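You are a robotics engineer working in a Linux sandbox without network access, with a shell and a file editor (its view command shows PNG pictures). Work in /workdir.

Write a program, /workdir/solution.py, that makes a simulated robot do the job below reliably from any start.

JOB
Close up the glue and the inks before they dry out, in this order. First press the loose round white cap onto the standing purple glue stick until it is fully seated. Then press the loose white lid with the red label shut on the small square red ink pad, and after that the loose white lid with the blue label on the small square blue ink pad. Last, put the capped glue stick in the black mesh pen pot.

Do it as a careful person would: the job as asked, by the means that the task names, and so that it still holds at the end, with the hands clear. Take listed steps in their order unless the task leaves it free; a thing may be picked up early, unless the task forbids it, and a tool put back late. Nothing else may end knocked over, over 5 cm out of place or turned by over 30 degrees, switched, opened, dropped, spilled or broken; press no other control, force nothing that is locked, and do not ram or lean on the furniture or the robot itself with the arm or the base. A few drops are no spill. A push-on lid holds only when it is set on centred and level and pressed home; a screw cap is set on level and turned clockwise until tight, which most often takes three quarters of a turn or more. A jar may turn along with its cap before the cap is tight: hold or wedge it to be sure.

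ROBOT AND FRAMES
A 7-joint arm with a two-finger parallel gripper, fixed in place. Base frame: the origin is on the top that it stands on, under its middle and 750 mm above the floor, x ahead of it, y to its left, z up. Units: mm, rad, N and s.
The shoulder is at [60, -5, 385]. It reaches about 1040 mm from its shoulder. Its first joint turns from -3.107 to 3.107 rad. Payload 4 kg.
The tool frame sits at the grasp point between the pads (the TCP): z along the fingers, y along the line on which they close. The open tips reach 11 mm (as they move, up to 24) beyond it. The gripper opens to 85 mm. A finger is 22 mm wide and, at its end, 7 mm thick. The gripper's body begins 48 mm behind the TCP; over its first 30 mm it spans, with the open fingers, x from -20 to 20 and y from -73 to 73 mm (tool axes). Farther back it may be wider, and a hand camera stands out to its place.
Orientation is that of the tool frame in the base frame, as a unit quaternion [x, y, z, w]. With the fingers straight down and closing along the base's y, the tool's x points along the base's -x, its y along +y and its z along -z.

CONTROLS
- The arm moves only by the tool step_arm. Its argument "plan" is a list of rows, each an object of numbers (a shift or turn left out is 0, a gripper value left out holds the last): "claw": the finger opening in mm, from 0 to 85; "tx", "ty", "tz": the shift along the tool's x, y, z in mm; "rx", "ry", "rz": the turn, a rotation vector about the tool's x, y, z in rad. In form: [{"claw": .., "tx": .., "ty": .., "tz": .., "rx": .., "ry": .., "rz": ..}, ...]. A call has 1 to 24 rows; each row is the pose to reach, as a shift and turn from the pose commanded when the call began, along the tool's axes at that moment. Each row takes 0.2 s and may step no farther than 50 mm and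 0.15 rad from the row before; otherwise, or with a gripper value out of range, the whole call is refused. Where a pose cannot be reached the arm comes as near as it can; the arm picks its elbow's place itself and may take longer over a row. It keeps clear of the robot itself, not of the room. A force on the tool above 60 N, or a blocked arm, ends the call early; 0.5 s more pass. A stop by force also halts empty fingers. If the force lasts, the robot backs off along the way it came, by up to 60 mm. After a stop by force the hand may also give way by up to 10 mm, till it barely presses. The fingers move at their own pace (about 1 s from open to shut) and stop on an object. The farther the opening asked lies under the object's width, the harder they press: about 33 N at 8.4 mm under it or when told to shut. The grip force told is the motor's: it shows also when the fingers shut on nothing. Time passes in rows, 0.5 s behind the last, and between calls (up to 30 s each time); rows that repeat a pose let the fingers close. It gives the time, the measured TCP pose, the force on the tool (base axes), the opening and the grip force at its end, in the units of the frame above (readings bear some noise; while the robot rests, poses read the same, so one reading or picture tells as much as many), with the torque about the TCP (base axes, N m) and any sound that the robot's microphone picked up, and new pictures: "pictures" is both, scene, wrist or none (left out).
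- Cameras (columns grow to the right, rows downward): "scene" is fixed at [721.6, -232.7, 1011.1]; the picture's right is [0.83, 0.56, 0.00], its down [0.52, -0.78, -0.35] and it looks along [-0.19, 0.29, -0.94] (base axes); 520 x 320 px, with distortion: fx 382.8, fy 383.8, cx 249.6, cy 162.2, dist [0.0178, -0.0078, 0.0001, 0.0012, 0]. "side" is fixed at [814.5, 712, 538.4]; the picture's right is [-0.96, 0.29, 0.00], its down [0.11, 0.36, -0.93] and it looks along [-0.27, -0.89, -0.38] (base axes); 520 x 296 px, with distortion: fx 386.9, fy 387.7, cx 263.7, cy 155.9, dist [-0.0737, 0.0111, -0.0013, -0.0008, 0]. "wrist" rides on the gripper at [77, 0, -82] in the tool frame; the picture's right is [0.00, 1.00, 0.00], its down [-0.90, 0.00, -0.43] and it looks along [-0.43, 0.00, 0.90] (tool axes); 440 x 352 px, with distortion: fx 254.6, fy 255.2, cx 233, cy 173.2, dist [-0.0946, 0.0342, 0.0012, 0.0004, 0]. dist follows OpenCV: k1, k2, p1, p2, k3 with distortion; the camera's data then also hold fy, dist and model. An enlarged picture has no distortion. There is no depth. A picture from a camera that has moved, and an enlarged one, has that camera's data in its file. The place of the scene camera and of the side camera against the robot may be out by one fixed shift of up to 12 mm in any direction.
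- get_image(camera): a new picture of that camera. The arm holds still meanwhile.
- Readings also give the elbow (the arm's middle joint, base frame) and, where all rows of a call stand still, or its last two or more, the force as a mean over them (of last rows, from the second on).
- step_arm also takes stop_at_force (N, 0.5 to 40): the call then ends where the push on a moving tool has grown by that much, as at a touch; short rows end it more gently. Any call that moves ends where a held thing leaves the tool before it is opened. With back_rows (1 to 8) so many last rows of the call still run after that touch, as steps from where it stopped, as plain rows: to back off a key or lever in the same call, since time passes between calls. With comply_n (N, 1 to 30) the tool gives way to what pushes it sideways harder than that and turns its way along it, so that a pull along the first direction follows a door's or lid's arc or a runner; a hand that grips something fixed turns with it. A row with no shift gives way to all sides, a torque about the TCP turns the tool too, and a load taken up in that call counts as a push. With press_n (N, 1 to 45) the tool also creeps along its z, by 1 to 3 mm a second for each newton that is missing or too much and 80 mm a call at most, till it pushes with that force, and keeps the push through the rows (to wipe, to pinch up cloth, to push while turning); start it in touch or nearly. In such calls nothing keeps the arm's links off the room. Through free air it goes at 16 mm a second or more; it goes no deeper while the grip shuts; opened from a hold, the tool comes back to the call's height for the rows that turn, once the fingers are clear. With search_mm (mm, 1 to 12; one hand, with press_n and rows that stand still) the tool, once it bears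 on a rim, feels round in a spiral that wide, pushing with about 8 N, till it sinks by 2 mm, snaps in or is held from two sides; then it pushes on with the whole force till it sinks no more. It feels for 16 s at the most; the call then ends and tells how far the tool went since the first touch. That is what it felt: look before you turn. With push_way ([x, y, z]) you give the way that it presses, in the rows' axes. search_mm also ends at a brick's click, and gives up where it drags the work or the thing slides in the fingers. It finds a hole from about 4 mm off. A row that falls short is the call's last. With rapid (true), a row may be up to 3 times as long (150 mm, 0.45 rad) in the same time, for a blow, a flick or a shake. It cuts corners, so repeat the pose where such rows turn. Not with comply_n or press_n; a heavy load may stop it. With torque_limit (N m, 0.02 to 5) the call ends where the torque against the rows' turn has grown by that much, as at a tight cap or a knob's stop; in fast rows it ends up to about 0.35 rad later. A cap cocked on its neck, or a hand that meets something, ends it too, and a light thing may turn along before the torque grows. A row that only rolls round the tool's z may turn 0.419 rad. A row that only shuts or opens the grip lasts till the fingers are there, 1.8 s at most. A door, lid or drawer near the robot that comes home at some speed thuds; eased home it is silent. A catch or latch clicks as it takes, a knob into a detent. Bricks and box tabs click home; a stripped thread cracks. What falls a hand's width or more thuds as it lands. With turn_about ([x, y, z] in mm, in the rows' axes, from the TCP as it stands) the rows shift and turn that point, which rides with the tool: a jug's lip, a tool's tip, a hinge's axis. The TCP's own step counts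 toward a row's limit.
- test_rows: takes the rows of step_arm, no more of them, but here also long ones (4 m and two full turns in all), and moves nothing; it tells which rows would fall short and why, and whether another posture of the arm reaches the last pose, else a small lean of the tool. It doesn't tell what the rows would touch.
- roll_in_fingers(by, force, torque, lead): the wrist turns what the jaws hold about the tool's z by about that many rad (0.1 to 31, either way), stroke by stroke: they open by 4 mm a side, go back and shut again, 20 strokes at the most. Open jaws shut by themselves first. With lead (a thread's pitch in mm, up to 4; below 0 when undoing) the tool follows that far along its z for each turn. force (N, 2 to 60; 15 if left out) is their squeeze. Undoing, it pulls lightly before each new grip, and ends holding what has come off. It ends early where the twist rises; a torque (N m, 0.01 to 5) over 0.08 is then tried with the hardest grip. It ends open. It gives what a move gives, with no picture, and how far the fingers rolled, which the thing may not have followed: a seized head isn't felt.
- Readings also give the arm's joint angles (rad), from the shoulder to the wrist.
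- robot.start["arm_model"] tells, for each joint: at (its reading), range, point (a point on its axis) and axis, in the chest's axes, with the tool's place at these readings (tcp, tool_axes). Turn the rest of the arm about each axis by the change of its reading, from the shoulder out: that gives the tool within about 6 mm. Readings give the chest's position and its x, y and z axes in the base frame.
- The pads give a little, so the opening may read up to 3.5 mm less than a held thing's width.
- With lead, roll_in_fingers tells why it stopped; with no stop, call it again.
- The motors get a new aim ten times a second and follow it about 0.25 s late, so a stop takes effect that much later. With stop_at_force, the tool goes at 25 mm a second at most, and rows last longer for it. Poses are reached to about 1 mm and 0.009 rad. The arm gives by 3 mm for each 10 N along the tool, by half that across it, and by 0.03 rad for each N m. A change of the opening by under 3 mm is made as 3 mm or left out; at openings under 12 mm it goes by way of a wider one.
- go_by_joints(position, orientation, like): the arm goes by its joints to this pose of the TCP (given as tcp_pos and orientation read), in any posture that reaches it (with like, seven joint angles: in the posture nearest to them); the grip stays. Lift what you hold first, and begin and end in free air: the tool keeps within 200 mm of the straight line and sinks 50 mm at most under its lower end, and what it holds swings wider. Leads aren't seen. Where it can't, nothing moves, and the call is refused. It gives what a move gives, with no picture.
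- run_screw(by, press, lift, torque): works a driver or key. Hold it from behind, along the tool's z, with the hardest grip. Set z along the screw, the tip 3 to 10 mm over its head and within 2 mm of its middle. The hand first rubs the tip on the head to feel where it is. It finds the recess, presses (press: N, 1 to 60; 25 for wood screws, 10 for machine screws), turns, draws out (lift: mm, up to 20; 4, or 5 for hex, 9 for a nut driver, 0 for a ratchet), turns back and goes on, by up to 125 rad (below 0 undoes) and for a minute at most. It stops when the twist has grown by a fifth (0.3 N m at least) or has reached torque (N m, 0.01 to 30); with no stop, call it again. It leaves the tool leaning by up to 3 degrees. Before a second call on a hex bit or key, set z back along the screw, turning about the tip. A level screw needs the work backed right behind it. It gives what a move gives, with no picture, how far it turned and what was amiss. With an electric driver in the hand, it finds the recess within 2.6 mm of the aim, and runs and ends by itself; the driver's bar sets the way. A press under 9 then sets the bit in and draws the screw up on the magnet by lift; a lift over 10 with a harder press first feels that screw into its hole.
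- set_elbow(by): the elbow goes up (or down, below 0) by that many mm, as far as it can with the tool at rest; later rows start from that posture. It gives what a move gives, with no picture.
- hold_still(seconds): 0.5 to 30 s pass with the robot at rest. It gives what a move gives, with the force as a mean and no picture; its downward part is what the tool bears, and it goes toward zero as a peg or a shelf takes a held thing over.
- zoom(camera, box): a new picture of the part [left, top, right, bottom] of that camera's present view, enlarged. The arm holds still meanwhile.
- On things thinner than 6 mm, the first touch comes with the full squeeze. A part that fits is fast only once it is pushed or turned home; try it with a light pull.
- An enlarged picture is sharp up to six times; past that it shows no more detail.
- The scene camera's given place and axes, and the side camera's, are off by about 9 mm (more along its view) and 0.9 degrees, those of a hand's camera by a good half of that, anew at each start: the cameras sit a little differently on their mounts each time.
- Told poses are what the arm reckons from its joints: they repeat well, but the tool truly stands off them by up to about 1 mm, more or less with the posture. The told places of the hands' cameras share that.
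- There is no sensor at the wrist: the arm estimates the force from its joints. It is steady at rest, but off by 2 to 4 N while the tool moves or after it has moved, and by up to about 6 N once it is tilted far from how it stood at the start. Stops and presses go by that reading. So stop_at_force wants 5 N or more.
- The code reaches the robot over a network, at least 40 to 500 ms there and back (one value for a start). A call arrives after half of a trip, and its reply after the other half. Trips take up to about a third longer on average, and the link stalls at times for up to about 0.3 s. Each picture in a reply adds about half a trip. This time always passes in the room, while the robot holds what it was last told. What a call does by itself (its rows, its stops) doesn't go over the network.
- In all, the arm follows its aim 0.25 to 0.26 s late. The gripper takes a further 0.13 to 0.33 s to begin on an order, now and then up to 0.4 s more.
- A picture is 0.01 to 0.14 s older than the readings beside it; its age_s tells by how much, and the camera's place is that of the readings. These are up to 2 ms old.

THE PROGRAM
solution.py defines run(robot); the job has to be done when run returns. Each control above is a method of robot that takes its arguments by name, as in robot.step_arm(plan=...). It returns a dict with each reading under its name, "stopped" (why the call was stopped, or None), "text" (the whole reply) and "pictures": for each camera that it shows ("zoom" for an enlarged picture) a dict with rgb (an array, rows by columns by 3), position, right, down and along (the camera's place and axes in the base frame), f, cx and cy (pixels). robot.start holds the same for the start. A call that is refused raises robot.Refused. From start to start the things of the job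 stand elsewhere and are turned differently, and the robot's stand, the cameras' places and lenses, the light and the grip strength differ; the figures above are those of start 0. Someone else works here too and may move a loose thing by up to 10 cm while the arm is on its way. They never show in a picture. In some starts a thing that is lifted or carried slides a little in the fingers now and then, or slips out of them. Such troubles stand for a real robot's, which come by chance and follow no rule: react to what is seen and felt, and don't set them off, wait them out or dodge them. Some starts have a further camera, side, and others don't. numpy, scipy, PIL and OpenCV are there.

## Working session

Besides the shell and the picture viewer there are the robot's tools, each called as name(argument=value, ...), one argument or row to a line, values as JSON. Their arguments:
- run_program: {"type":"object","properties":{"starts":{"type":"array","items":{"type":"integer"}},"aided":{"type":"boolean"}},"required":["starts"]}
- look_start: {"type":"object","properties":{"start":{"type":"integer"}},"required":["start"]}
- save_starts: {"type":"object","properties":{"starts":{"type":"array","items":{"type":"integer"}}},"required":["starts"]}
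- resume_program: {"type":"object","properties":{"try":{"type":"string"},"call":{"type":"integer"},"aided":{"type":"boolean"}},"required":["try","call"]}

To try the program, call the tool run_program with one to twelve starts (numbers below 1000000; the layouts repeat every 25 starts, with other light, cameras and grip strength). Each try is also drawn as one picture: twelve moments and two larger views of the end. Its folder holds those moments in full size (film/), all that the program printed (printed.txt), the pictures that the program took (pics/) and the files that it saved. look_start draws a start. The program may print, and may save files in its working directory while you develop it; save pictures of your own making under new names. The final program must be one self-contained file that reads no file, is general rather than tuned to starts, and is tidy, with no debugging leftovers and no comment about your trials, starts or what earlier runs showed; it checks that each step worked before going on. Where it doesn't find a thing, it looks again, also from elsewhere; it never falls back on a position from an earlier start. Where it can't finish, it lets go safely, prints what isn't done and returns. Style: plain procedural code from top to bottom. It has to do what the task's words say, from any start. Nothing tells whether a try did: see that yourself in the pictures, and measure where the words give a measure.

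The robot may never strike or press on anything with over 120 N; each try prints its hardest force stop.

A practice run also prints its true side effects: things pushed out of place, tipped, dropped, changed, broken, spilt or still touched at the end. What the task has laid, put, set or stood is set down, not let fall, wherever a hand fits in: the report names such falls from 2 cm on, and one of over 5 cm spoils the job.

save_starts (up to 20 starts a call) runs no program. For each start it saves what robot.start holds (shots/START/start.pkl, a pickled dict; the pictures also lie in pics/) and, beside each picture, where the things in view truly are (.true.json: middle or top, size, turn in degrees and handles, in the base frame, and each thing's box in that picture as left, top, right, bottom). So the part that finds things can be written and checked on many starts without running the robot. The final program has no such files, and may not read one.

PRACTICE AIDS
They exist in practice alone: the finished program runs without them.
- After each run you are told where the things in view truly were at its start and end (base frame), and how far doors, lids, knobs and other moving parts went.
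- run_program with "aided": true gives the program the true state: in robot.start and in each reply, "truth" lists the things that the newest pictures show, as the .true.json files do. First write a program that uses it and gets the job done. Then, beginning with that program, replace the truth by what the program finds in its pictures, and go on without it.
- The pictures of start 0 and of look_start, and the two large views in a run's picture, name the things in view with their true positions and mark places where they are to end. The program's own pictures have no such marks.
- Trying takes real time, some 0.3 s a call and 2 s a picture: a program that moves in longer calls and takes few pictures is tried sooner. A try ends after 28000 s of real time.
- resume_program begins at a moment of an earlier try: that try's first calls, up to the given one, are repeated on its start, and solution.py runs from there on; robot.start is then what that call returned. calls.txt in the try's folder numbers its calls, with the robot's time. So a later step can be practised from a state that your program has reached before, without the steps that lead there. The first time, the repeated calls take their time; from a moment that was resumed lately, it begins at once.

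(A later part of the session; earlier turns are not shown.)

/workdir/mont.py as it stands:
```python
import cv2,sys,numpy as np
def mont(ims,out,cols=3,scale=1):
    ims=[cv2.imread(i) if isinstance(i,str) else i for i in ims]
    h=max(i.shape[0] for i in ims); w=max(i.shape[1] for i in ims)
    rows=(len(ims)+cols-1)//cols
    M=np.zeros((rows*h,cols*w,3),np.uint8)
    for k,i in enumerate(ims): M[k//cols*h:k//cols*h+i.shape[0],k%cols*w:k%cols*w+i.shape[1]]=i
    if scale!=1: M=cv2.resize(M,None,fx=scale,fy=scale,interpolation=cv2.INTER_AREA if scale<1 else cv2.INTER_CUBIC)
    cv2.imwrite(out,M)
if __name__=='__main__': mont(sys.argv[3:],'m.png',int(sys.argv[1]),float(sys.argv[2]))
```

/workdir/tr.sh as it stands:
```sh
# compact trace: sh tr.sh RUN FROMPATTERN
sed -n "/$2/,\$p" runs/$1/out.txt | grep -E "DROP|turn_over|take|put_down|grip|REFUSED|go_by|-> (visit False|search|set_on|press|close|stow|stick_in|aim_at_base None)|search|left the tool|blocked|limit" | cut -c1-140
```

run_program(
  starts=[25,26,31,33,36,38],
)

```text
start 25: the program ran to its end; ended at 267 s after 182 calls; force stops 0; side effects: none; picture: runs/026_start25/film.png
truly, at the start (base frame, mm): purple glue stick middle [795.0, -148.0, 44.0], turned -34.0 degrees; red ink pad middle [604.0, -189.0, 10.0], turned 32.0 degrees; blue ink pad middle [539.0, -6.0, 10.0], turned 17.0 degrees; pen pot middle [902.0, -34.0, 49.0], turned 132.0 degrees; stamp case lid middle [285.0, -369.0, 16.0], turned to -0.0 degrees (shut 0.0, open 178.0); bone stamp middle [327.0, -390.0, 6.0], turned 180.0 degrees; black ink pad middle [496.0, -380.0, 11.0], turned 161.0 degrees; bowl stamp middle [285.0, -344.0, 6.0], turned 180.0 degrees; stamp case middle [285.0, -367.0,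 5.0], turned 180.0 degrees; black ink pad lid middle [496.0, -380.0, 6.0], turned 161.0 degrees; mister pump head middle [125.0, -350.0, 111.0], slid to -0.0 (shut 0.0, open 5.0); heart stamp middle [245.0, -388.0, 6.0], turned 180.0 degrees; stamp scrubbing pad middle [290.0, -220.0, 7.0], turned 180.0 degrees; dog stamp middle [598.0, -372.0, 19.0], turned 180.0 degrees; small acrylic block middle [580.0, -286.0, 12.0], turned -175.0 degrees; long acrylic block middle [490.0, -536.0, 9.0], turned 174.0 degrees
truly, at the end (base frame, mm): purple glue stick middle [902.0, -35.0, 48.0], turned -18.0 degrees; red ink pad middle [605.0, -190.0, 10.0], turned 32.0 degrees; blue ink pad middle [540.0, -7.0, 10.0], turned 17.0 degrees; pen pot middle [902.0, -34.0, 49.0], turned 132.0 degrees; purple glue stick cap middle [902.0, -35.0, 87.0], turned -170.0 degrees; red ink pad lid middle [605.0, -190.0, 18.0], turned 122.0 degrees; blue ink pad lid middle [540.0, -7.0, 18.0], turned -163.0 degrees; white card scrap middle [710.0, -283.0, 0.0], its own corners [[765.0, -242.0, 0.0], [657.0, -241.0, 0.0], [656.0, -325.0, 0.0], [764.0, -326.0, 0.0]], 100% lying open; small acrylic block middle [580.0, -286.0, 12.0], turned -175.0 degrees; dog stamp middle [598.0, -372.0, 19.0], turned 180.0 degrees; large acrylic block middle [597.0, -373.0, 9.0], turned 0.0 degrees
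truly, parts that move: stamp case lid turns from 0 (shut) to 178 (open) degrees: -0 at the start, -0 to -0 on the way, -0 at the end; mister pump head slides from 0 (shut) to 5 (open) mm: -0 at the start, -0 to -0 on the way, -0 at the end; stamping platform lid turns from 0 (shut) to 180 (open) degrees: -0.3 at the start, -0.3 to -0.3 on the way, -0.3 at the end
The job is done.

start 26: the program ran to its end; ended at 434 s after 359 calls; force stops 0; side effects: none; picture: runs/026_start26/film.png
truly, at the start (base frame, mm): purple glue stick middle [485.0, 590.0, 44.0], turned -40.0 degrees; red ink pad middle [325.0, 229.0, 10.0], turned 13.0 degrees; blue ink pad middle [396.0, 467.0, 10.0], turned 52.0 degrees; pen pot middle [630.0, 593.0, 49.0], turned 137.0 degrees; dog stamp middle [545.0, 90.0, 19.0], turned -135.0 degrees; small acrylic block middle [471.0, 137.0, 12.0], turned -130.0 degrees; large acrylic block middle [544.0, 87.0, 9.0], turned 45.0 degrees; black ink pad middle [478.0, 12.0, 11.0], turned -153.0 degrees; white card scrap middle [561.0, 232.0, 0.0], its own corners [[570.0, 300.0, 0.0], [493.0, 224.0, 0.0], [552.0, 164.0, 0.0], [629.0, 240.0, 0.0]], 100% lying open; black ink pad lid middle [478.0, 12.0, 6.0], turned -153.0 degrees; paw stamp middle [642.0, -41.0, 19.0], turned -135.0 degrees; square acrylic block middle [641.0, -40.0, 9.0], turned 45.0 degrees; purple glue stick cap middle [396.0, 325.0, 15.0], turned -135.0 degrees; gold ink pad lid middle [727.0, 11.0, 18.0], turned -156.0 degrees; brown ink pad lid middle [766.0, 99.0, 18.0], turned -102.0 degrees; gold ink pad middle [727.0, 11.0, 10.0], turned -156.0 degrees
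truly, at the end (base frame, mm): purple glue stick middle [629.0, 596.0, 48.0], turned -39.0 degrees; red ink pad middle [326.0, 230.0, 10.0], turned 13.0 degrees; blue ink pad middle [396.0, 468.0, 10.0], turned 52.0 degrees; pen pot middle [630.0, 593.0, 49.0], turned 137.0 degrees; purple glue stick cap middle [629.0, 596.0, 87.0], turned -143.0 degrees; blue ink pad lid middle [396.0, 468.0, 18.0], turned -128.0 degrees; white card scrap middle [561.0, 232.0, 0.0], its own corners [[570.0, 300.0, 0.0], [493.0, 224.0, 0.0], [552.0, 164.0, 0.0], [629.0, 240.0, 0.0]], 100% lying open; stamping platform lid middle [837.0, 563.0, 14.0], turned to -0.3 degrees (shut 0.0, open 180.0); stamping platform middle [841.0, 559.0, 9.0], turned -135.0 degrees; woof word stamp middle [849.0, 545.0, 10.0], turned 45.0 degrees; red ink pad lid middle [326.0, 230.0, 18.0], turned -167.0 degrees; small acrylic block middle [471.0, 137.0, 12.0], turned -130.0 degrees; kraft card offcut middle [909.0, 378.0, 0.0], its own corners [[941.0, 403.0, 0.0], [871.0, 394.0, 0.0], [876.0, 354.0, 0.0], [946.0, 363.0, 0.0]], 100% lying open
truly, parts that move: stamping platform lid turns from 0 (shut) to 180 (open) degrees: -0.3 at the start, -0.3 to -0.3 on the way, -0.3 at the end; stamp case lid turns from 0 (shut) to 178 (open) degrees: -0 at the start, -0 to -0 on the way, -0 at the end; heart punch lever turns from 0 (shut) to 15 (open) degrees: -0 at the start, -0 to -0 on the way, -0 at the end; mister pump head slides from 0 (shut) to 5 (open) mm: -0 at the start, -0 to -0 on the way, -0 at the end; heat tool switch slides from 0 (shut) to 14 (open) mm: 0 at the start, 0 to 0 on the way, 0 at the end; bone punch lever turns from 0 (shut) to 15 (open) degrees: -0 at the start, -0 to -0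 on the way, -0 at the end; desk lamp switch slides from 0 (shut) to 2 (open) mm: -0 at the start, -0 to -0 on the way, -0 at the end
The cap has slipped out of the fingers.
The job is done.

start 31: the program ran to its end; ended at 265 s after 191 calls; force stops 0; side effects: none; picture: runs/026_start31/film.png
truly, at the start (base frame, mm): purple glue stick middle [473.0, 93.0, 44.0], turned 167.0 degrees; red ink pad middle [508.0, 188.0, 10.0], turned 115.0 degrees; blue ink pad middle [501.0, -85.0, 10.0], turned -135.0 degrees; pen pot middle [269.0, 178.0, 49.0], turned -87.0 degrees; blue ink pad lid middle [610.0, 10.0, 6.0], turned 0.0 degrees; purple glue stick cap middle [390.0, 100.0, 15.0], turned 0.0 degrees
truly, at the end (base frame, mm): purple glue stick middle [269.0, 179.0, 48.0], turned -161.0 degrees; red ink pad middle [510.0, 190.0, 10.0], turned 115.0 degrees; blue ink pad middle [502.0, -85.0, 10.0], turned -135.0 degrees; pen pot middle [269.0, 178.0, 49.0], turned -87.0 degrees; purple glue stick cap middle [269.0, 179.0, 87.0], turned -5.0 degrees; white card scrap middle [339.0, 283.0, 0.0], its own corners [[285.0, 241.0, 0.0], [393.0, 241.0, 0.0], [394.0, 325.0, 0.0], [286.0, 325.0, 0.0]], 100% lying open; small acrylic block middle [470.0, 286.0, 12.0], turned 5.0 degrees; red ink pad lid middle [510.0, 190.0, 18.0], turned 25.0 degrees; dog stamp middle [451.0, 372.0, 19.0], turned 0.0 degrees; large acrylic block middle [453.0, 373.0, 9.0], turned -180.0 degrees; brown ink pad lid middle [288.0, 522.0, 18.0], turned 33.0 degrees; brown ink pad middle [288.0, 522.0, 10.0], turned 33.0 degrees; black ink pad middle [553.0, 380.0, 11.0], turned -19.0 degrees; black ink pad lid middle [553.0, 380.0, 6.0], turned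 -19.0 degrees; blue ink pad lid middle [502.0, -85.0, 18.0], turned -45.0 degrees; gold ink pad lid middle [378.0, 556.0, 18.0], turned -21.0 degrees
truly, parts that move: stamping platform lid turns from 0 (shut) to 180 (open) degrees: -0.3 at the start, -0.3 to -0.3 on the way, -0.3 at the end; stamp case lid turns from 0 (shut) to 178 (open) degrees: -0 at the start, -0 to -0 on the way, -0 at the end
The job is done.

start 33: the program ran to its end; ended at 308 s after 192 calls; force stops 0; side effects: none; picture: runs/026_start33/film.png
truly, at the start (base frame, mm): purple glue stick middle [581.0, 42.0, 44.0], turned 55.0 degrees; red ink pad middle [319.0, 157.0, 10.0], turned -99.0 degrees; blue ink pad middle [405.0, -102.0, 10.0], turned -134.0 degrees; pen pot middle [280.0, -31.0, 49.0], turned 88.0 degrees; purple glue stick cap middle [440.0, 100.0, 15.0], turned 0.0 degrees; small acrylic block middle [520.0, 286.0, 12.0], turned 5.0 degrees; white card scrap middle [389.0, 283.0, 0.0], its own corners [[335.0, 241.0, 0.0], [443.0, 241.0, 0.0], [444.0, 325.0, 0.0], [336.0, 325.0, 0.0]], 100% lying open; dog stamp middle [501.0, 372.0, 19.0], turned 0.0 degrees; red ink pad lid middle [670.0, 150.0, 6.0], turned 0.0 degrees; large acrylic block middle [503.0, 373.0, 9.0], turned -180.0 degrees; blue ink pad lid middle [660.0, 10.0, 6.0], turned 0.0 degrees; black ink pad middle [603.0, 380.0, 11.0], turned -19.0 degrees; black ink pad lid middle [603.0, 380.0, 6.0], turned -19.0 degrees
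truly, at the end (base frame, mm): purple glue stick middle [280.0, -31.0, 48.0], turned 47.0 degrees; red ink pad middle [319.0, 157.0, 10.0], turned -99.0 degrees; blue ink pad middle [406.0, -102.0, 10.0], turned -134.0 degrees; pen pot middle [280.0, -31.0, 49.0], turned 89.0 degrees; purple glue stick cap middle [280.0, -31.0, 87.0], turned -24.0 degrees; blue ink pad lid middle [406.0, -102.0, 18.0], turned -44.0 degrees; red ink pad lid middle [319.0, 157.0, 18.0], turned -9.0 degrees; white card scrap middle [389.0, 283.0, 0.0], its own corners [[335.0, 241.0, 0.0], [443.0, 241.0, 0.0], [444.0, 325.0, 0.0], [336.0, 325.0, 0.0]], 100% lying open
truly, parts that move: stamp case lid turns from 0 (shut) to 178 (open) degrees: -0 at the start, -0 to -0 on the way, -0 at the end; stamping platform lid turns from 0 (shut) to 180 (open) degrees: -0.3 at the start, -0.3 to -0.3 on the way, -0.3 at the end
The job is done.

start 36: the program ran to its end; ended at 209 s after 176 calls; force stops 0; side effects: none; picture: runs/026_start36/film.png
truly, at the start (base frame, mm): purple glue stick middle [377.0, 260.0, 44.0], turned -19.0 degrees; red ink pad middle [720.0, -45.0, 10.0], turned 149.0 degrees; blue ink pad middle [966.0, 34.0, 10.0], turned -80.0 degrees; pen pot middle [400.0, 117.0, 49.0], turned -43.0 degrees
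truly, at the end (base frame, mm): purple glue stick middle [401.0, 117.0, 48.0], turned -41.0 degrees; red ink pad middle [720.0, -45.0, 10.0], turned 149.0 degrees; blue ink pad middle [966.0, 35.0, 10.0], turned -80.0 degrees; pen pot middle [400.0, 117.0, 49.0], turned -43.0 degrees; purple glue stick cap middle [401.0, 117.0, 87.0], turned 15.0 degrees; white card scrap middle [589.0, 283.0, 0.0], its own corners [[535.0, 241.0, 0.0], [643.0, 241.0, 0.0], [644.0, 325.0, 0.0], [536.0, 325.0, 0.0]], 100% lying open; stamping platform lid middle [160.0, 245.0, 14.0], turned to -0.3 degrees (shut 0.0, open 180.0); woof word stamp middle [165.0, 265.0, 10.0], turned 180.0 degrees; stamping platform middle [160.0, 249.0, 9.0], turned 0.0 degrees; red ink pad lid middle [720.0, -45.0, 18.0], turned -30.0 degrees; small acrylic block middle [720.0, 286.0, 12.0], turned 5.0 degrees; kraft card offcut middle [240.0, 425.0, 0.0], its own corners [[200.0, 431.0, 0.0], [255.0, 388.0, 0.0], [280.0, 419.0, 0.0], [225.0, 462.0, 0.0]], 100% lying open; dog stamp middle [701.0, 372.0, 19.0], turned 0.0 degrees; large acrylic block middle [703.0, 373.0, 9.0], turned -180.0 degrees
truly, parts that move: stamping platform lid turns from 0 (shut) to 180 (open) degrees: -0.3 at the start, -0.3 to -0.3 on the way, -0.3 at the end; stamp case lid turns from 0 (shut) to 178 (open) degrees: -0 at the start, -0 to -0 on the way, -0 at the end
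The job is done.

start 38: the program ran to its end; ended at 314 s after 247 calls; force stops 0; side effects: none; picture: runs/026_start38/film.png
truly, at the start (base frame, mm): purple glue stick middle [552.0, -160.0, 44.0], turned -152.0 degrees; red ink pad middle [699.0, -149.0, 10.0], turned -139.0 degrees; blue ink pad middle [589.0, 31.0, 10.0], turned -125.0 degrees; pen pot middle [1019.0, -69.0, 49.0], turned -31.0 degrees; purple glue stick cap middle [560.0, -100.0, 15.0], turned 180.0 degrees; small acrylic block middle [480.0, -286.0, 12.0], turned -175.0 degrees; white card scrap middle [610.0, -283.0, 0.0], its own corners [[665.0, -242.0, 0.0], [557.0, -241.0, 0.0], [556.0, -325.0, 0.0], [664.0, -326.0, 0.0]], 100% lying open; red ink pad lid middle [330.0, -150.0, 6.0], turned 180.0 degrees; blue ink pad lid middle [340.0, -10.0, 6.0], turned 180.0 degrees; dog stamp middle [498.0, -372.0, 19.0], turned 180.0 degrees; large acrylic block middle [497.0, -373.0, 9.0], turned 0.0 degrees
truly, at the end (base frame, mm): purple glue stick middle [1021.0, -70.0, 48.0], turned -166.0 degrees; red ink pad middle [700.0, -149.0, 10.0], turned -139.0 degrees; blue ink pad middle [589.0, 30.0, 10.0], turned -125.0 degrees; pen pot middle [1019.0, -69.0, 49.0], turned -31.0 degrees; purple glue stick cap middle [1021.0, -70.0, 87.0], turned 99.0 degrees; red ink pad lid middle [700.0, -149.0, 18.0], turned 131.0 degrees; stamping platform lid middle [1040.0, -245.0, 14.0], turned to -0.3 degrees (shut 0.0, open 180.0); stamping platform middle [1040.0, -249.0, 9.0], turned 180.0 degrees; woof word stamp middle [1035.0, -265.0, 10.0], turned 0.0 degrees; blue ink pad lid middle [589.0, 30.0, 18.0], turned 145.0 degrees; cream card middle [1230.0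, -191.0, 0.0], its own corners [[1280.0, -150.0, 0.0], [1175.0, -157.0, 0.0], [1180.0, -231.0, 0.0], [1285.0, -224.0, 0.0]], 100% lying open; white card scrap middle [610.0, -283.0, 0.0], its own corners [[665.0, -242.0, 0.0], [557.0, -241.0, 0.0], [556.0, -325.0, 0.0], [664.0, -326.0, 0.0]], 100% lying open; kraft card offcut middle [960.0, -425.0, 0.0], its own corners [[1000.0, -431.0, 0.0], [945.0, -388.0, 0.0], [920.0, -420.0, 0.0], [975.0, -463.0, 0.0]], 100% lying open
truly, parts that move: stamping platform lid turns from 0 (shut) to 180 (open) degrees: -0.3 at the start, -0.3 to -0.3 on the way, -0.3 at the end; stamp case lid turns from 0 (shut) to 178 (open) degrees: -0 at the start, -0 to -0 on the way, -0 at the end
The job is done.
```

```bash
cd /workdir && cat > summ.py <<'E'
import re, glob, sys, collections
for f in sorted(glob.glob(f"runs/{sys.argv[1]}/out.txt")):
    t=open(f).read()
    parts=re.split(r"\n(?:close|stow_stick) ?", t)
    s=f[5:-8]+" cal "+",".join(re.findall(r"-> calibrate (\S+)",t))+f" | init visits {parts[0].count('-> visit')} F{parts[0].count('visit False')} gbj{parts[0].count('-> go_by')}"
    for p in parts[1:]:
        F=[float(x.split()[2]) for x in re.findall(r"step \{\} \[.*?\] F \[(.*?)\]",p)]
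        s+=f" | {p.splitlines()[0][:4] or 'pot'} aim{p.count('-> aim_at')} tk{p.count('-> take')} pr{p.count('-> press_home')} F{max(F,default=0):.0f}"
        for k,n in (("visit False","vF"),("take False","tF"),("grip False","gF"),("-> go_by","gbj"),("REFUSED","REF"),("-> search","srch"),("-> turn_over","turn"),("left the tool","slip"),("blocked","blk")):
            if p.count(k): s+=f" {n}{p.count(k)}"
    print(s)
    low=collections.defaultdict(list)
    for m in re.finditer(r"((?:\s*#\d+ (?:fit|rec) .*\n)+)\s*(-> visit True|step|-> aim_at_base \[|grip True|line_up)",t):
        best=collections.defaultdict(float)
        for n,sc in re.findall(r"fit (\D+) W (\S+)",m[1]): best[n]=max(best[n],float(sc))
        for n in best: low[n].append(best[n])
    print("    low:",{n:min(v) for n,v in low.items()})
E
python3 summ.py "026*"; sh tr.sh 026_start26 "close cap" | head -50
```

```text
026_start25 cal 0.98 | init visits 7 F0 gbj0 | cap aim1 tk1 pr1 F18 | red  aim1 tk1 pr1 F18 | blue aim1 tk1 pr1 F28 | pot aim1 tk1 pr0 F0
    low: {'pot': 0.53, 'stick': 0.72, 'blue pad': 0.7, 'blue lid': 0.09, 'red pad': 0.63, 'red lid': 0.83, 'cap': 0.83, 'capped stick': 0.83}
026_start26 cal 0.96 | init visits 19 F12 gbj0 | cap aim2 tk4 pr1 F18 turn2 slip1 | red  aim1 tk1 pr1 F34 | blue aim1 tk1 pr1 F26 | pot aim1 tk1 pr0 F0
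    low: {'pot': 0.6, 'stick': 0.66, 'blue pad': 0.75, 'red pad': 0.12, 'cap': 0.76, 'blue lid': 0.27, 'red lid': 0.08, 'capped stick': 0.76}
026_start31 cal 0.98 | init visits 7 F0 gbj0 | cap aim2 tk1 pr1 F34 | red  aim1 tk1 pr1 F26 | blue aim1 tk1 pr1 F27 | pot aim1 tk1 pr0 F0
    low: {'pot': 0.6, 'stick': 0.77, 'blue pad': 0.62, 'blue lid': 0.91, 'red pad': 0.62, 'red lid': 0.9, 'cap': 0.79, 'capped stick': 0.82}
026_start33 cal 0.98 | init visits 7 F0 gbj0 | cap aim3 tk1 pr1 F28 | red  aim1 tk1 pr1 F27 | blue aim1 tk1 pr1 F25 | pot aim1 tk1 pr0 F0
    low: {'pot': 0.71, 'stick': 0.77, 'blue pad': 0.65, 'blue lid': 0.87, 'red pad': 0.61, 'red lid': 0.87, 'cap': 0.75, 'capped stick': 0.86}
026_start36 cal 0.98 | init visits 7 F0 gbj0 | cap aim1 tk1 pr1 F17 | red  aim1 tk1 pr1 F18 | blue aim1 tk1 pr1 F20 | pot aim1 tk1 pr0 F0
    low: {'pot': 0.54, 'stick': 0.81, 'blue pad': 0.67, 'blue lid': 0.88, 'red pad': 0.77, 'red lid': 0.89, 'cap': 0.81, 'capped stick': 0.84}
026_start38 cal 0.97 | init visits 7 F0 gbj0 | cap aim1 tk1 pr1 F27 | red  aim1 tk1 pr1 F19 | blue aim1 tk1 pr1 F19 | pot aim7 tk3 pr0 F0
    low: {'pot': 0.72, 'stick': 0.76, 'blue pad': 0.73, 'blue lid': 0.8, 'red pad': 0.73, 'red lid': 0.11, 'cap': 0.11, 'capped stick': 0.78}
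  take cap [395.  324.8  31.7] up-1.00 yaw44 swing[0. 5.] twist-0 w25
   -> take True 25.3
      step {} [419.1 401.2  62.8] F [-0.2 -0.7 -0.6]  stopped in row 6: the held thing left the tool; the commanded pose is now the measured
     -> aim_at_base None
   -> set_on_base False
  turn_over cap
    take cap [395.7 331.3  28.6] up-1.00 yaw71 swing[0. 0.] twist-27 w24.96
     -> take True 25.3
    put_down [410.1 334.6  12.5] up-0.00 yaw-79 swing[ 0. -0.] twist33
      grip True [-0.29  0.09 -0.43] [0.  0.1 0.2] 25.3
   -> turn_over True
  turn_over cap
    take cap [382.1 331.1  23.2] up-0.57 yaw12 swing[-31.  46.] twist34 w24.96
     -> take True 24.8
    put_down [395.3 333.9   0. ] up1.00 yaw-48 swing[  2. -35.] twist3
      grip True [-0.22  0.02  0.15] [-0.1  0.   0.2] 24.8
   -> turn_over True
  take cap [394.1 333.8  31.9] up-1.00 yaw45 swing[0. 5.] twist-0 w25
   -> take True 24.8
      grip True [-0.44  0.04 -0.27] [-0.1  0.1 -0. ] 24.8
   -> set_on_base True
   -> press_home True
 -> close True
  take red lid [270.3 129.3  23.8] up-0.98 yaw45 swing[ -2. -10.] twist-13 w50
   -> take True 49.9
      grip True [-0.37  0.05  0.09] [-0.1  0.1 -0.1] 49.9
   -> set_on_base True
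   -> press_home True
 -> close True
  take blue lid [177.4 234.8  23.6] up-1.00 yaw45 swing[ 2. -5.] twist18 w50
   -> take True 49.9
      grip True [-0.14  0.02 -0.14] [-0.  -0.1  0.1] 49.9
   -> set_on_base True
   -> press_home True
 -> close True
  take capped stick [482.5 587.2 100.2] up-0.91 yaw54 swing[ 0. 25.] twist0 w25
   -> take True 24.8
      grip True [-0.67  0.65 -0.47] [-0.2 -0.1 -0.4] 24.8
   -> set_on_base True
   -> stick_in_pot True
 -> stow_stick True
```

```bash
cd /workdir && sed -n '/^stow_stick/,$p' runs/026_start38/out.txt | cut -c1-150 | head -90; sed -n '1,/^close cap/p' runs/026_start26/out.txt | grep -E "visit|fit .* F 0.[4-9]" | cut -c1-100 | head -90
```

```text
stow_stick 
  visit pot
    #140 rec pot | 0.68 [1018.7  -68.8    0.4] up1.00 yaw-0 | 0.18 [1090.3  -65.5   -0. ] up1.00 yaw0
    #141 fit pot W 0.77 c0.86 [1019.1  -69.1    0.4] up1.00 yaw-8
    #142 fit pot W 0.83 c0.86 [1019.   -69.1    0.4] up1.00 yaw0
   -> visit True
  visit capped stick
    #144 rec capped stick | 0.80 [ 552.4 -159.8   -0.1] up1.00 yaw0
    #145 fit capped stick W 0.85 c0.99 [ 552.1 -160.2    0.2] up1.00 yaw-8
    #146 fit capped stick W 0.86 c0.98 [ 552.1 -160.2    0.2] up1.00 yaw-0
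   -> visit True
  take capped stick [ 545.1 -161.7   97.4] up-0.64 yaw12 swing[25. 43.] twist-30 w25
    #147 fit capped stick W 0.67 c0.65 [ 552.2 -160.4    0.2] up1.00 yaw8
    #148 fit capped stick W 0.78 c0.63 [ 552.2 -160.4    0.2] up1.00 yaw-0
    step {'stop_at_force': 7} [ 544.8 -162.2   96.8] F [ 0.2 -0.5  0. ] heard: snap 
   -> take True 24.7
  set_on_base 
    aim_at_base 
      #149 fit pot W 0.80 c0.88 [1019.3  -69.2    0.5] up1.00 yaw-8
      #150 fit pot W 0.82 c0.88 [1019.3  -69.2    0.5] up1.00 yaw-0
      #151 fit capped stick W 0.88 c0.73 [1024.8  -70.5  103.4] up1.00 yaw-15
      grip True [3.16 0.   4.09] [-0.   3.  -0.1] 24.7
     -> aim_at_base None
    visit pot
      #152 rec pot | 0.71 [1020.   -68.7   -0.1] up1.00 yaw0 | 0.16 [1087.1 -200.     0. ] up1.00 yaw0
      #153 fit pot W 0.72 c0.78 [1019.   -68.9    0.4] up1.00 yaw-8
      #154 fit pot W 0.80 c0.78 [1018.9  -68.9    0.7] up1.00 yaw-0
     -> visit True
    aim_at_base 
     -> aim_at_base None
    visit pot
      #155 rec pot | 0.65 [1019.4  -68.8    0.3] up1.00 yaw-0 | 0.19 [1087.8 -202.4   -0. ] up1.00 yaw0
      #156 fit pot W 0.74 c0.79 [1019.2  -69.     0.3] up1.00 yaw8
      #157 fit pot W 0.81 c0.78 [1019.1  -68.9    0.5] up1.00 yaw-0
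     -> visit True
    aim_at_base 
     -> aim_at_base None
    set_aside 
      put_down [ 552.3 -160.4    0. ] up1.00 yaw-60 swing[-23.  40.] twist30
        #158 fit capped stick W 0.91 c0.79 [ 554.1 -163.7   16.2] up1.00 yaw-60
        grip True [2.54 0.   3.01] [0.  2.4 0. ] 24.7
        step {'stop_at_force': 7} [ 547.3 -154.3   98.3] F [ 0.9 -1.6  0. ] heard: snap stopped in row 3: the force on the tool changed by as much as 
        let_go 
   -> set_on_base False
  stick_in_pot 
   -> stick_in_pot False
  visit pot
    #160 rec pot | 0.74 [1020.4  -68.9   -0.1] up1.00 yaw0 | 0.16 [1088.1 -211.7   -0. ] up1.00 yaw0
    #161 fit pot W 0.75 c0.84 [1019.5  -69.1    0.2] up1.00 yaw8
    #162 fit pot W 0.81 c0.84 [1019.4  -69.1    0.4] up1.00 yaw-0
   -> visit True
  visit capped stick
    #164 rec capped stick | 0.75 [ 546.7 -151.6   -0.1] up1.00 yaw0 | 0.22 [ 546.2 -133.5   12.4] up-0.00 yaw1
    #165 fit capped stick W 0.83 c0.97 [ 546.2 -152.     0.1] up1.00 yaw8
    #166 fit capped stick W 0.83 c0.96 [ 546.3 -152.     0.1] up1.00 yaw-60
    #167 rec capped stick | 0.81 [ 546.3 -152.     0.1] up1.00 yaw-0 | 0.18 [ 500.  -127.5   12.5] up0.00 yaw61
   -> visit True
  take capped stick [ 541.4 -146.7   97.3] up-0.64 yaw-47 swing[-25.  43.] twist30 w25
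    #168 fit capped stick W 0.70 c0.67 [ 546.3 -152.4    0.1] up1.00 yaw-52
    #169 fit capped stick W 0.81 c0.66 [ 546.3 -152.4    0.1] up1.00 yaw-60
    #170 rec capped stick | 0.23 [ 545.5 -153.2    0.3] up1.00 yaw0 | 0.12 [ 552.9 -148.    12.5] up-0.00 yaw-79
    step {'stop_at_force': 7} [ 541.5 -147.2   97.9] F [ 0.2 -2.1 -0.1] heard: snap 
   -> take True 24.7
  set_on_base 
    aim_at_base 
      #171 fit pot W 0.78 c0.87 [1019.   -69.     0.6] up1.00 yaw-0
      #172 fit pot W 0.83 c0.87 [1019.   -69.     0.6] up1.00 yaw-0
      #173 fit capped stick W 0.91 c0.80 [1024.   -67.9  102.8] up1.00 yaw-15
      grip True [2.81 0.02 3.76] [-0.   2.8 -0.1] 24.7
     -> aim_at_base None
    visit pot
      #174 rec pot | 0.72 [1019.9  -69.    -0.2] up1.00 yaw-0
      #175 fit pot W 0.72 c0.79 [1019.1  -69.2    0.2] up1.00 yaw-8
      #176 fit pot W 0.81 c0.78 [1018.9  -69.2    0.5] up1.00 yaw-0
     -> visit True
    aim_at_base 
     -> aim_at_base None
    visit pot
      #177 rec pot | 0.65 [1019.6  -68.8    0.2] up1.00 yaw0 | 0.17 [1088.6 -199.6   -0. ] up1.00 yaw0
      #178 fit pot W 0.74 c0.79 [1019.3  -69.     0.3] up1.00 yaw-8
      #179 fit pot W 0.80 c0.79 [1019.3  -69.     0.4] up1.00 yaw-0
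     -> visit True
    aim_at_base 
     -> aim_at_base None
    set_aside 
      put_down [ 546.3 -152.4    0. ] up1.00 yaw-60 swing[-24.  41.] twist30
        #180 fit capped stick W 0.93 c0.80 [ 544.  -151.7   17.4] up1.00 yaw-60
        grip True [-1.05 -0.1  -1.27] [ 0.  -1.   0.1] 24.7
        step {'stop_at_force': 7} [ 542.2 -147.4   98.2] F [ 1.8 -1.9 -0.5] heard: snap stopped in row 3: the force on the tool changed by as much as 
        let_go 
  #4 fit pot F 0.47 c0.75 [654.1 611.1  -0.1] up1.00 yaw-8
  #11 fit stick F 0.57 c0.66 [508.3 608.9   0. ] up1.00 yaw-8
  #16 fit blue pad F 0.74 c1.00 [418.3 486.5   0.2] up1.00 yaw51
  #21 fit blue lid F 0.92 c0.90 [197.1 255.4  -0.2] up1.00 yaw-135
  #26 fit red pad F 0.71 c1.00 [345.3 249.4  -0.2] up1.00 yaw12
  #33 fit red lid F 0.88 c0.91 [287.9 148.8  -0.1] up1.00 yaw-136
  #40 fit cap F 0.77 c1.00 [416.8 344.6   0. ] up1.00 yaw0
  #41 fit cap F 0.47 c0.99 [215.2 258.1   0. ] up1.00 yaw8
  #43 fit cap F 0.66 c0.95 [708.3 629.3   0. ] up1.00 yaw-8
  visit pot
   -> visit True
  visit stick
   -> visit True
  visit blue pad
   -> visit True
  visit blue lid
   -> visit False
  visit red pad
   -> visit True
  visit red lid
   -> visit False
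  visit cap
   -> visit True
  #87 fit blue lid F 0.60 c0.88 [195.7 232.    0.6] up1.00 yaw-135
  #93 fit red lid F 0.47 c0.79 [910.2  58.6   0.1] up1.00 yaw81
  visit blue lid
   -> visit True
  visit red lid
   -> visit False
  visit red lid
   -> visit False
  #128 fit red lid F 0.89 c0.91 [288.  148.8  -0.1] up1.00 yaw-136
  visit red lid
   -> visit False
  #142 fit red lid F 0.45 c0.81 [903.1  59.7   0.1] up1.00 yaw82
  visit red lid
   -> visit False
  visit red lid
   -> visit False
  #170 fit red lid F 0.63 c0.90 [288.1 148.8  -0.1] up1.00 yaw-136
  visit red lid
   -> visit False
  #183 fit red lid F 0.43 c0.76 [903.2  59.6   0.1] up1.00 yaw82
  visit red lid
   -> visit False
  #204 fit red lid F 0.89 c0.91 [287.9 148.8  -0.2] up1.00 yaw-136
  visit red lid
   -> visit False
  #216 fit red lid F 0.46 c0.68 [910.5  58.6   0. ] up1.00 yaw80
  visit red lid
   -> visit False
  visit red lid
   -> visit False
  #244 fit red lid F 0.89 c0.91 [288.  148.8  -0.2] up1.00 yaw-136
  visit red lid
   -> visit True
```

```bash
cd /workdir && sed -n '1,/^close cap/p' runs/026_start26/out.txt | grep -n -A7 -E "visit (blue|red) lid" | cut -c1-140 | head -60; sed -n 1,30p runs/026_start26/joints.txt | cut -c1-200
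```

```text
41:  visit blue lid
42-    #64 rec blue lid
43-    #65 fit blue lid W 0.10 c0.30 [192.9 252.6  -0.2] up1.00 yaw-128
44-    #66 rec blue lid | 0.41 [176.5 234.4   0.2] up1.00 yaw-134
45-   -> visit False
46-  visit red pad
47-    #69 rec red pad
48-    #70 fit red pad W 0.12 c0.56 [336.4 239.2  -0.1] up1.00 yaw13
--
51:  visit red lid
52-    #74 rec red lid
53-    #75 fit red lid W 0.12 c0.27 [285.9 145.   -0.2] up1.00 yaw-135
54-    #76 rec red lid | 0.40 [267.9 127.9  -0. ] up1.00 yaw-138
55-   -> visit False
56-  visit cap
57-    #79 rec cap | 0.95 [396.1 326.9  -0.1] up1.00 yaw0 | 0.26 [267.8 277.4   0. ] up1.00 yaw-0
58-    #80 fit cap W 0.91 c1.00 [395.9 326.   -0.2] up1.00 yaw-8
--
72:  visit blue lid
73-    #103 rec blue lid
74-    #104 fit blue lid W 0.27 c0.29 [185.4 225.8   0.5] up1.00 yaw-135
75-    #105 rec blue lid | 0.78 [176.7 234.2   0.1] up1.00 yaw-135
76-   -> visit True
77:  visit red lid
78-    #108 rec red lid | 0.33 [888.4  59.4  -0. ] up1.00 yaw-139 | 0.20 [914.8 124.5  -0. ] up1.00 yaw51
79-    #109 fit red lid W 0.19 c0.51 [888.4  59.4   0.2] up1.00 yaw-139
80-    #110 rec red lid | 0.19 [887.1  59.1  -0.2] up1.00 yaw-140
81-    #111 fit red lid W 0.06 c0.00 [910.6  63.3   0. ] up1.00 yaw78
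82-    #112 rec red lid
83-   -> visit False
84:  visit red lid
85-    #115 rec red lid | 0.33 [870.1  70.1  -0. ] up1.00 yaw52 | 0.18 [915.1 122.3  -0. ] up1.00 yaw42
86-    #116 fit red lid W 0.17 c0.83 [870.1  70.1   0.1] up1.00 yaw51
87-    #117 rec red lid | 0.17 [869.8  69.7  -0. ] up1.00 yaw51
88-    #118 fit red lid W 0.06 c0.00 [901.8  53.1   0.1] up1.00 yaw82
89-    #119 rec red lid | 0.21 [884.   56.6  -0.1] up1.00 yaw-140
90-   -> visit False
91-  #128 fit red lid F 0.89 c0.91 [288.  148.8  -0.1] up1.00 yaw-136
--
96:  visit red lid
97-    #135 rec red lid
98-    #136 fit red lid W 0.09 c0.19 [290.  148.8  -0.2] up1.00 yaw-135
99-    #137 rec red lid | 0.40 [268.1 127.7  -0. ] up1.00 yaw-138
100-   -> visit False
101-  #142 fit red lid F 0.45 c0.81 [903.1  59.7   0.1] up1.00 yaw82
102-  #143 rec red lid | 0.45 [918.6  57.9   0. ] up1.00 yaw81 | 0.34 [924.4  57.3   0. ] up1.00 yaw58
103-  #144 fit red lid F 0.36 c0.58 [922.   48.6   0.1] up1.00 yaw107
--
109:  visit red lid
110-    #152 rec red lid | 0.32 [888.3  59.7   0. ] up1.00 yaw-139 | 0.16 [918.5 122.3   0. ] up1.00 yaw52
111-    #153 fit red lid W 0.06 c0.00 [908.2  66.9  -0.1] up1.00 yaw68
112-    #154 rec red lid
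113-   -> visit False
114:  visit red lid
115-    #157 rec red lid | 0.35 [888.3  59.5  -0. ] up1.00 yaw-139 | 0.16 [916.8 124.3  -0. ] up1.00 yaw44
116-    #158 fit red lid W 0.17 c0.49 [888.   60.   -0.1] up1.00 yaw-140
117-    #159 rec red lid | 0.16 [887.8  59.9  -0. ] up1.00 yaw-140
118-    #160 fit red lid W 0.05 c0.00 [909.5  66.4  -0.1] up1.00 yaw73
119-    #161 rec red lid
120-   -> visit False
0 [526.5 134.4 334.9] swing[ 0. -0.] twist-23 [ 0.49  0.48  0.34  1.48 -0.17  1.21  0.56] | [ 0.28  0.48  0.    1.47 -0.    1.2   0.41] 
23 [564.5 524.1 205.4] swing[-0. 40.] twist0 [ 0.84  0.83  0.05  1.54 -0.32  0.08  0.29] | [ 0.81  0.83  0.    1.54  0.09  0.08 -0.1 ] 
29 [432.9 510.3 201.4] swing[-0. 40.] twist0 [ 0.88  0.7  -0.08  1.9  -0.28 -0.17  0.3 ] | [ 0.94  0.7   0.    1.9  -0.03 -0.16  0.02] 
35 [428.4 508.1 209.5] swing[ 0. -5.] twist1 [ 1.    1.    0.15  0.88 -0.13  1.36  0.06] | [ 0.94  1.    0.    0.88 -0.    1.35 -0.01] 
41 [205.3 275.9 206.7] swing[-0. -5.] twist1 [ 1.14  0.39  0.08  2.15 -0.04  0.69  0.04] | [ 1.09  0.39  0.    2.15  0.    0.69 -0.01] 
46 [361.4 268.2 209.4] swing[ 0. -5.] twist0 [ 0.86  0.54  0.2   1.85 -0.13  0.86  0.13] | [ 0.73  0.54  0.    1.84 -0.    0.85  0.  ] 
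51 [304.8 164.9 205.3] swing[ 0. -5.] twist1 [ 0.77  0.36  0.24  2.21 -0.14  0.66  0.15] | [ 0.59  0.36  0.    2.21 -0.01  0.65 -0.  ] 
56 [430.7 363.7 213.9] swing[-0. -5.] twist0 [ 0.89  0.74  0.2   1.41 -0.14  1.09  0.1 ] | [ 0.78  0.74  0.    1.41  0.01  1.08 -0.01] 
72 [205.4 254.6 205.2] swing[-0. -5.] twist1 [ 1.15  0.36  0.12  2.21 -0.06  0.66  0.06] | [ 1.05  0.36  0.    2.21  0.    0.66 -0.02] 
77 [793.   52.1 162.2] swing[-0. 40.] twist0 [ 0.07  0.92  0.    1.52 -0.33  0.    0.32] | [ 0.07  0.92  0.    1.53  1.1   0.   -1.1 ] 
84 [785.   53.8 163.8] swing[-0. 40.] twist0 [ 0.07  0.9   0.    1.56 -0.33 -0.01  0.32] | [ 0.08  0.9   0.    1.56 -0.26 -0.02  0.26] 
90 [ 379.6 -330.1  319.8] swing[-0. 34.] twist0 [-0.54  0.15  0.3   2.22 -0.32  0.19  0.31] | [-0.8   0.16  0.    2.21  0.01  0.18 -0.01] 
96 [304.9 164.1 204.9] swing[-0. -5.] twist1 [ 0.46  0.38 -0.17  2.19  0.1   0.67 -0.12] | [ 0.59  0.37  0.    2.2   0.    0.66 -0.02] 
100 [ 382.3 -329.1  319.3] swing[-0. 34.] twist0 [-0.54  0.16  0.29  2.22 -0.33  0.18  0.32] | [-0.79  0.16  0.    2.21  0.01  0.18 -0.01] 
109 [790.9  53.9 164.6] swing[-0. 40.] twist0 [ 0.08  0.91  0.01  1.54 -0.4  -0.01  0.39] | [ 0.08  0.91  0.    1.54 -0.77 -0.01  0.77] 
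114 [794.1  52.4 163.8] swing[-0. 40.] twist0 [ 0.07  0.92  0.01  1.52 -0.4   0.    0.39] | [ 0.07  0.92  0.    1.52  0.96  0.01 -0.96] 
120 [ 380.9 -330.6  320.7] swing[ 0. 34.] twist-0 [-0.6   0.15  0.24  2.21 -0.26  0.19  0.27] | [-0.8   0.16  0.    2.21 -0.02  0.18  0.02] 
120 [381.1 330.5 318.4] swing[-0. 34.] twist0 [ 0.3   0.21 -0.57  2.19  0.65  0.22 -0.63] | [ 0.8   0.16  0.    2.21  0.03  0.17 -0.03] 
125 [306.9 164.4 205.5] swing[ 0. -5.] twist1 [ 0.07  0.46 -0.67  2.18  0.41  0.72 -0.45] | [ 0.58  0.37  0.    2.2  -0.01  0.66 -0.  ] 
129 [379.6 330.3 320.6] swing[ 0. 34.] twist0 [ 0.73  0.16 -0.07  2.21  0.06  0.17 -0.06] | [ 0.8   0.16  0.    2.21 -0.01  0.17  0.  ] 
136 [793.9  54.6 165.4] swing[-0. 40.] twist0 [ 0.08  0.91  0.01  1.52  0.05  0.01 -0.06] | [ 0.08  0.91  0.    1.52  0.65  0.01 -0.65] 
142 [381.1 328.8 318.3] swing[-0. 34.] twist0 [ 0.78  0.16 -0.02  2.22  0.06  0.16 -0.06] | [ 0.8   0.16  0.    2.22  0.05  0.16 -0.05] 
142 [521.8   0.6 320.4] swing[-0. 34.] twist-0 [ 0.13  0.16  0.15  2.21 -0.16  0.18  0.16] | [ 0.    0.16  0.    2.2   0.    0.18 -0.  ] 
146 [304.9 163.6 205. ] swing[ 0. -5.] twist0 [ 0.56  0.37 -0.03  2.2   0.02  0.66 -0.02] | [ 0.59  0.37  0.    2.2  -0.    0.66 -0.01] 
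150 [520.1   0.2 320.7] swing[ 0. 34.] twist-0 [ 0.11  0.15  0.13  2.21 -0.14  0.18  0.15] | [ 0.    0.16  0.    2.21 -0.    0.18  0.  ] 
159 [793.8  51.9 164.7] swing[-0. 40.] twist0 [ 0.07  0.92  0.01  1.52 -0.19  0.01  0.18] | [ 0.07  0.92  0.    1.52  0.97  0.01 -0.98] 
164 [785.6  53.6 164.6] swing[-0. 40.] twist0 [ 0.08  0.9   0.01  1.56 -0.19 -0.02  0.18] | [ 0.08  0.9   0.    1.56 -0.48 -0.02  0.47] 
170 [519.8  -1.1 319.1] swing[ 1. 35.] twist-0 [ 0.03  0.15  0.05  2.22 -0.14  0.16  0.15] | [-0.01  0.16  0.    2.22 -0.08  0.16  0.1 ] 
170 [  92.  -458.1  322.6] swing[-0. 34.] twist0 [-1.03  0.15  0.54  2.22 -0.46  0.21  0.46] | [-1.5   0.15  0.    2.21  0.04  0.19 -0.05] 
176 [301.8 165.  205.6] swing[-0. -5.] twist1 [ 0.44  0.38 -0.2   2.2   0.12  0.67 -0.14] | [ 0.6   0.37  0.    2.2   0.    0.66 -0.02] 
```

```bash
cd /workdir && python3 rep.py 3 1 026_start26:64,66,69,74,76,108
```

```text
(no output)
```

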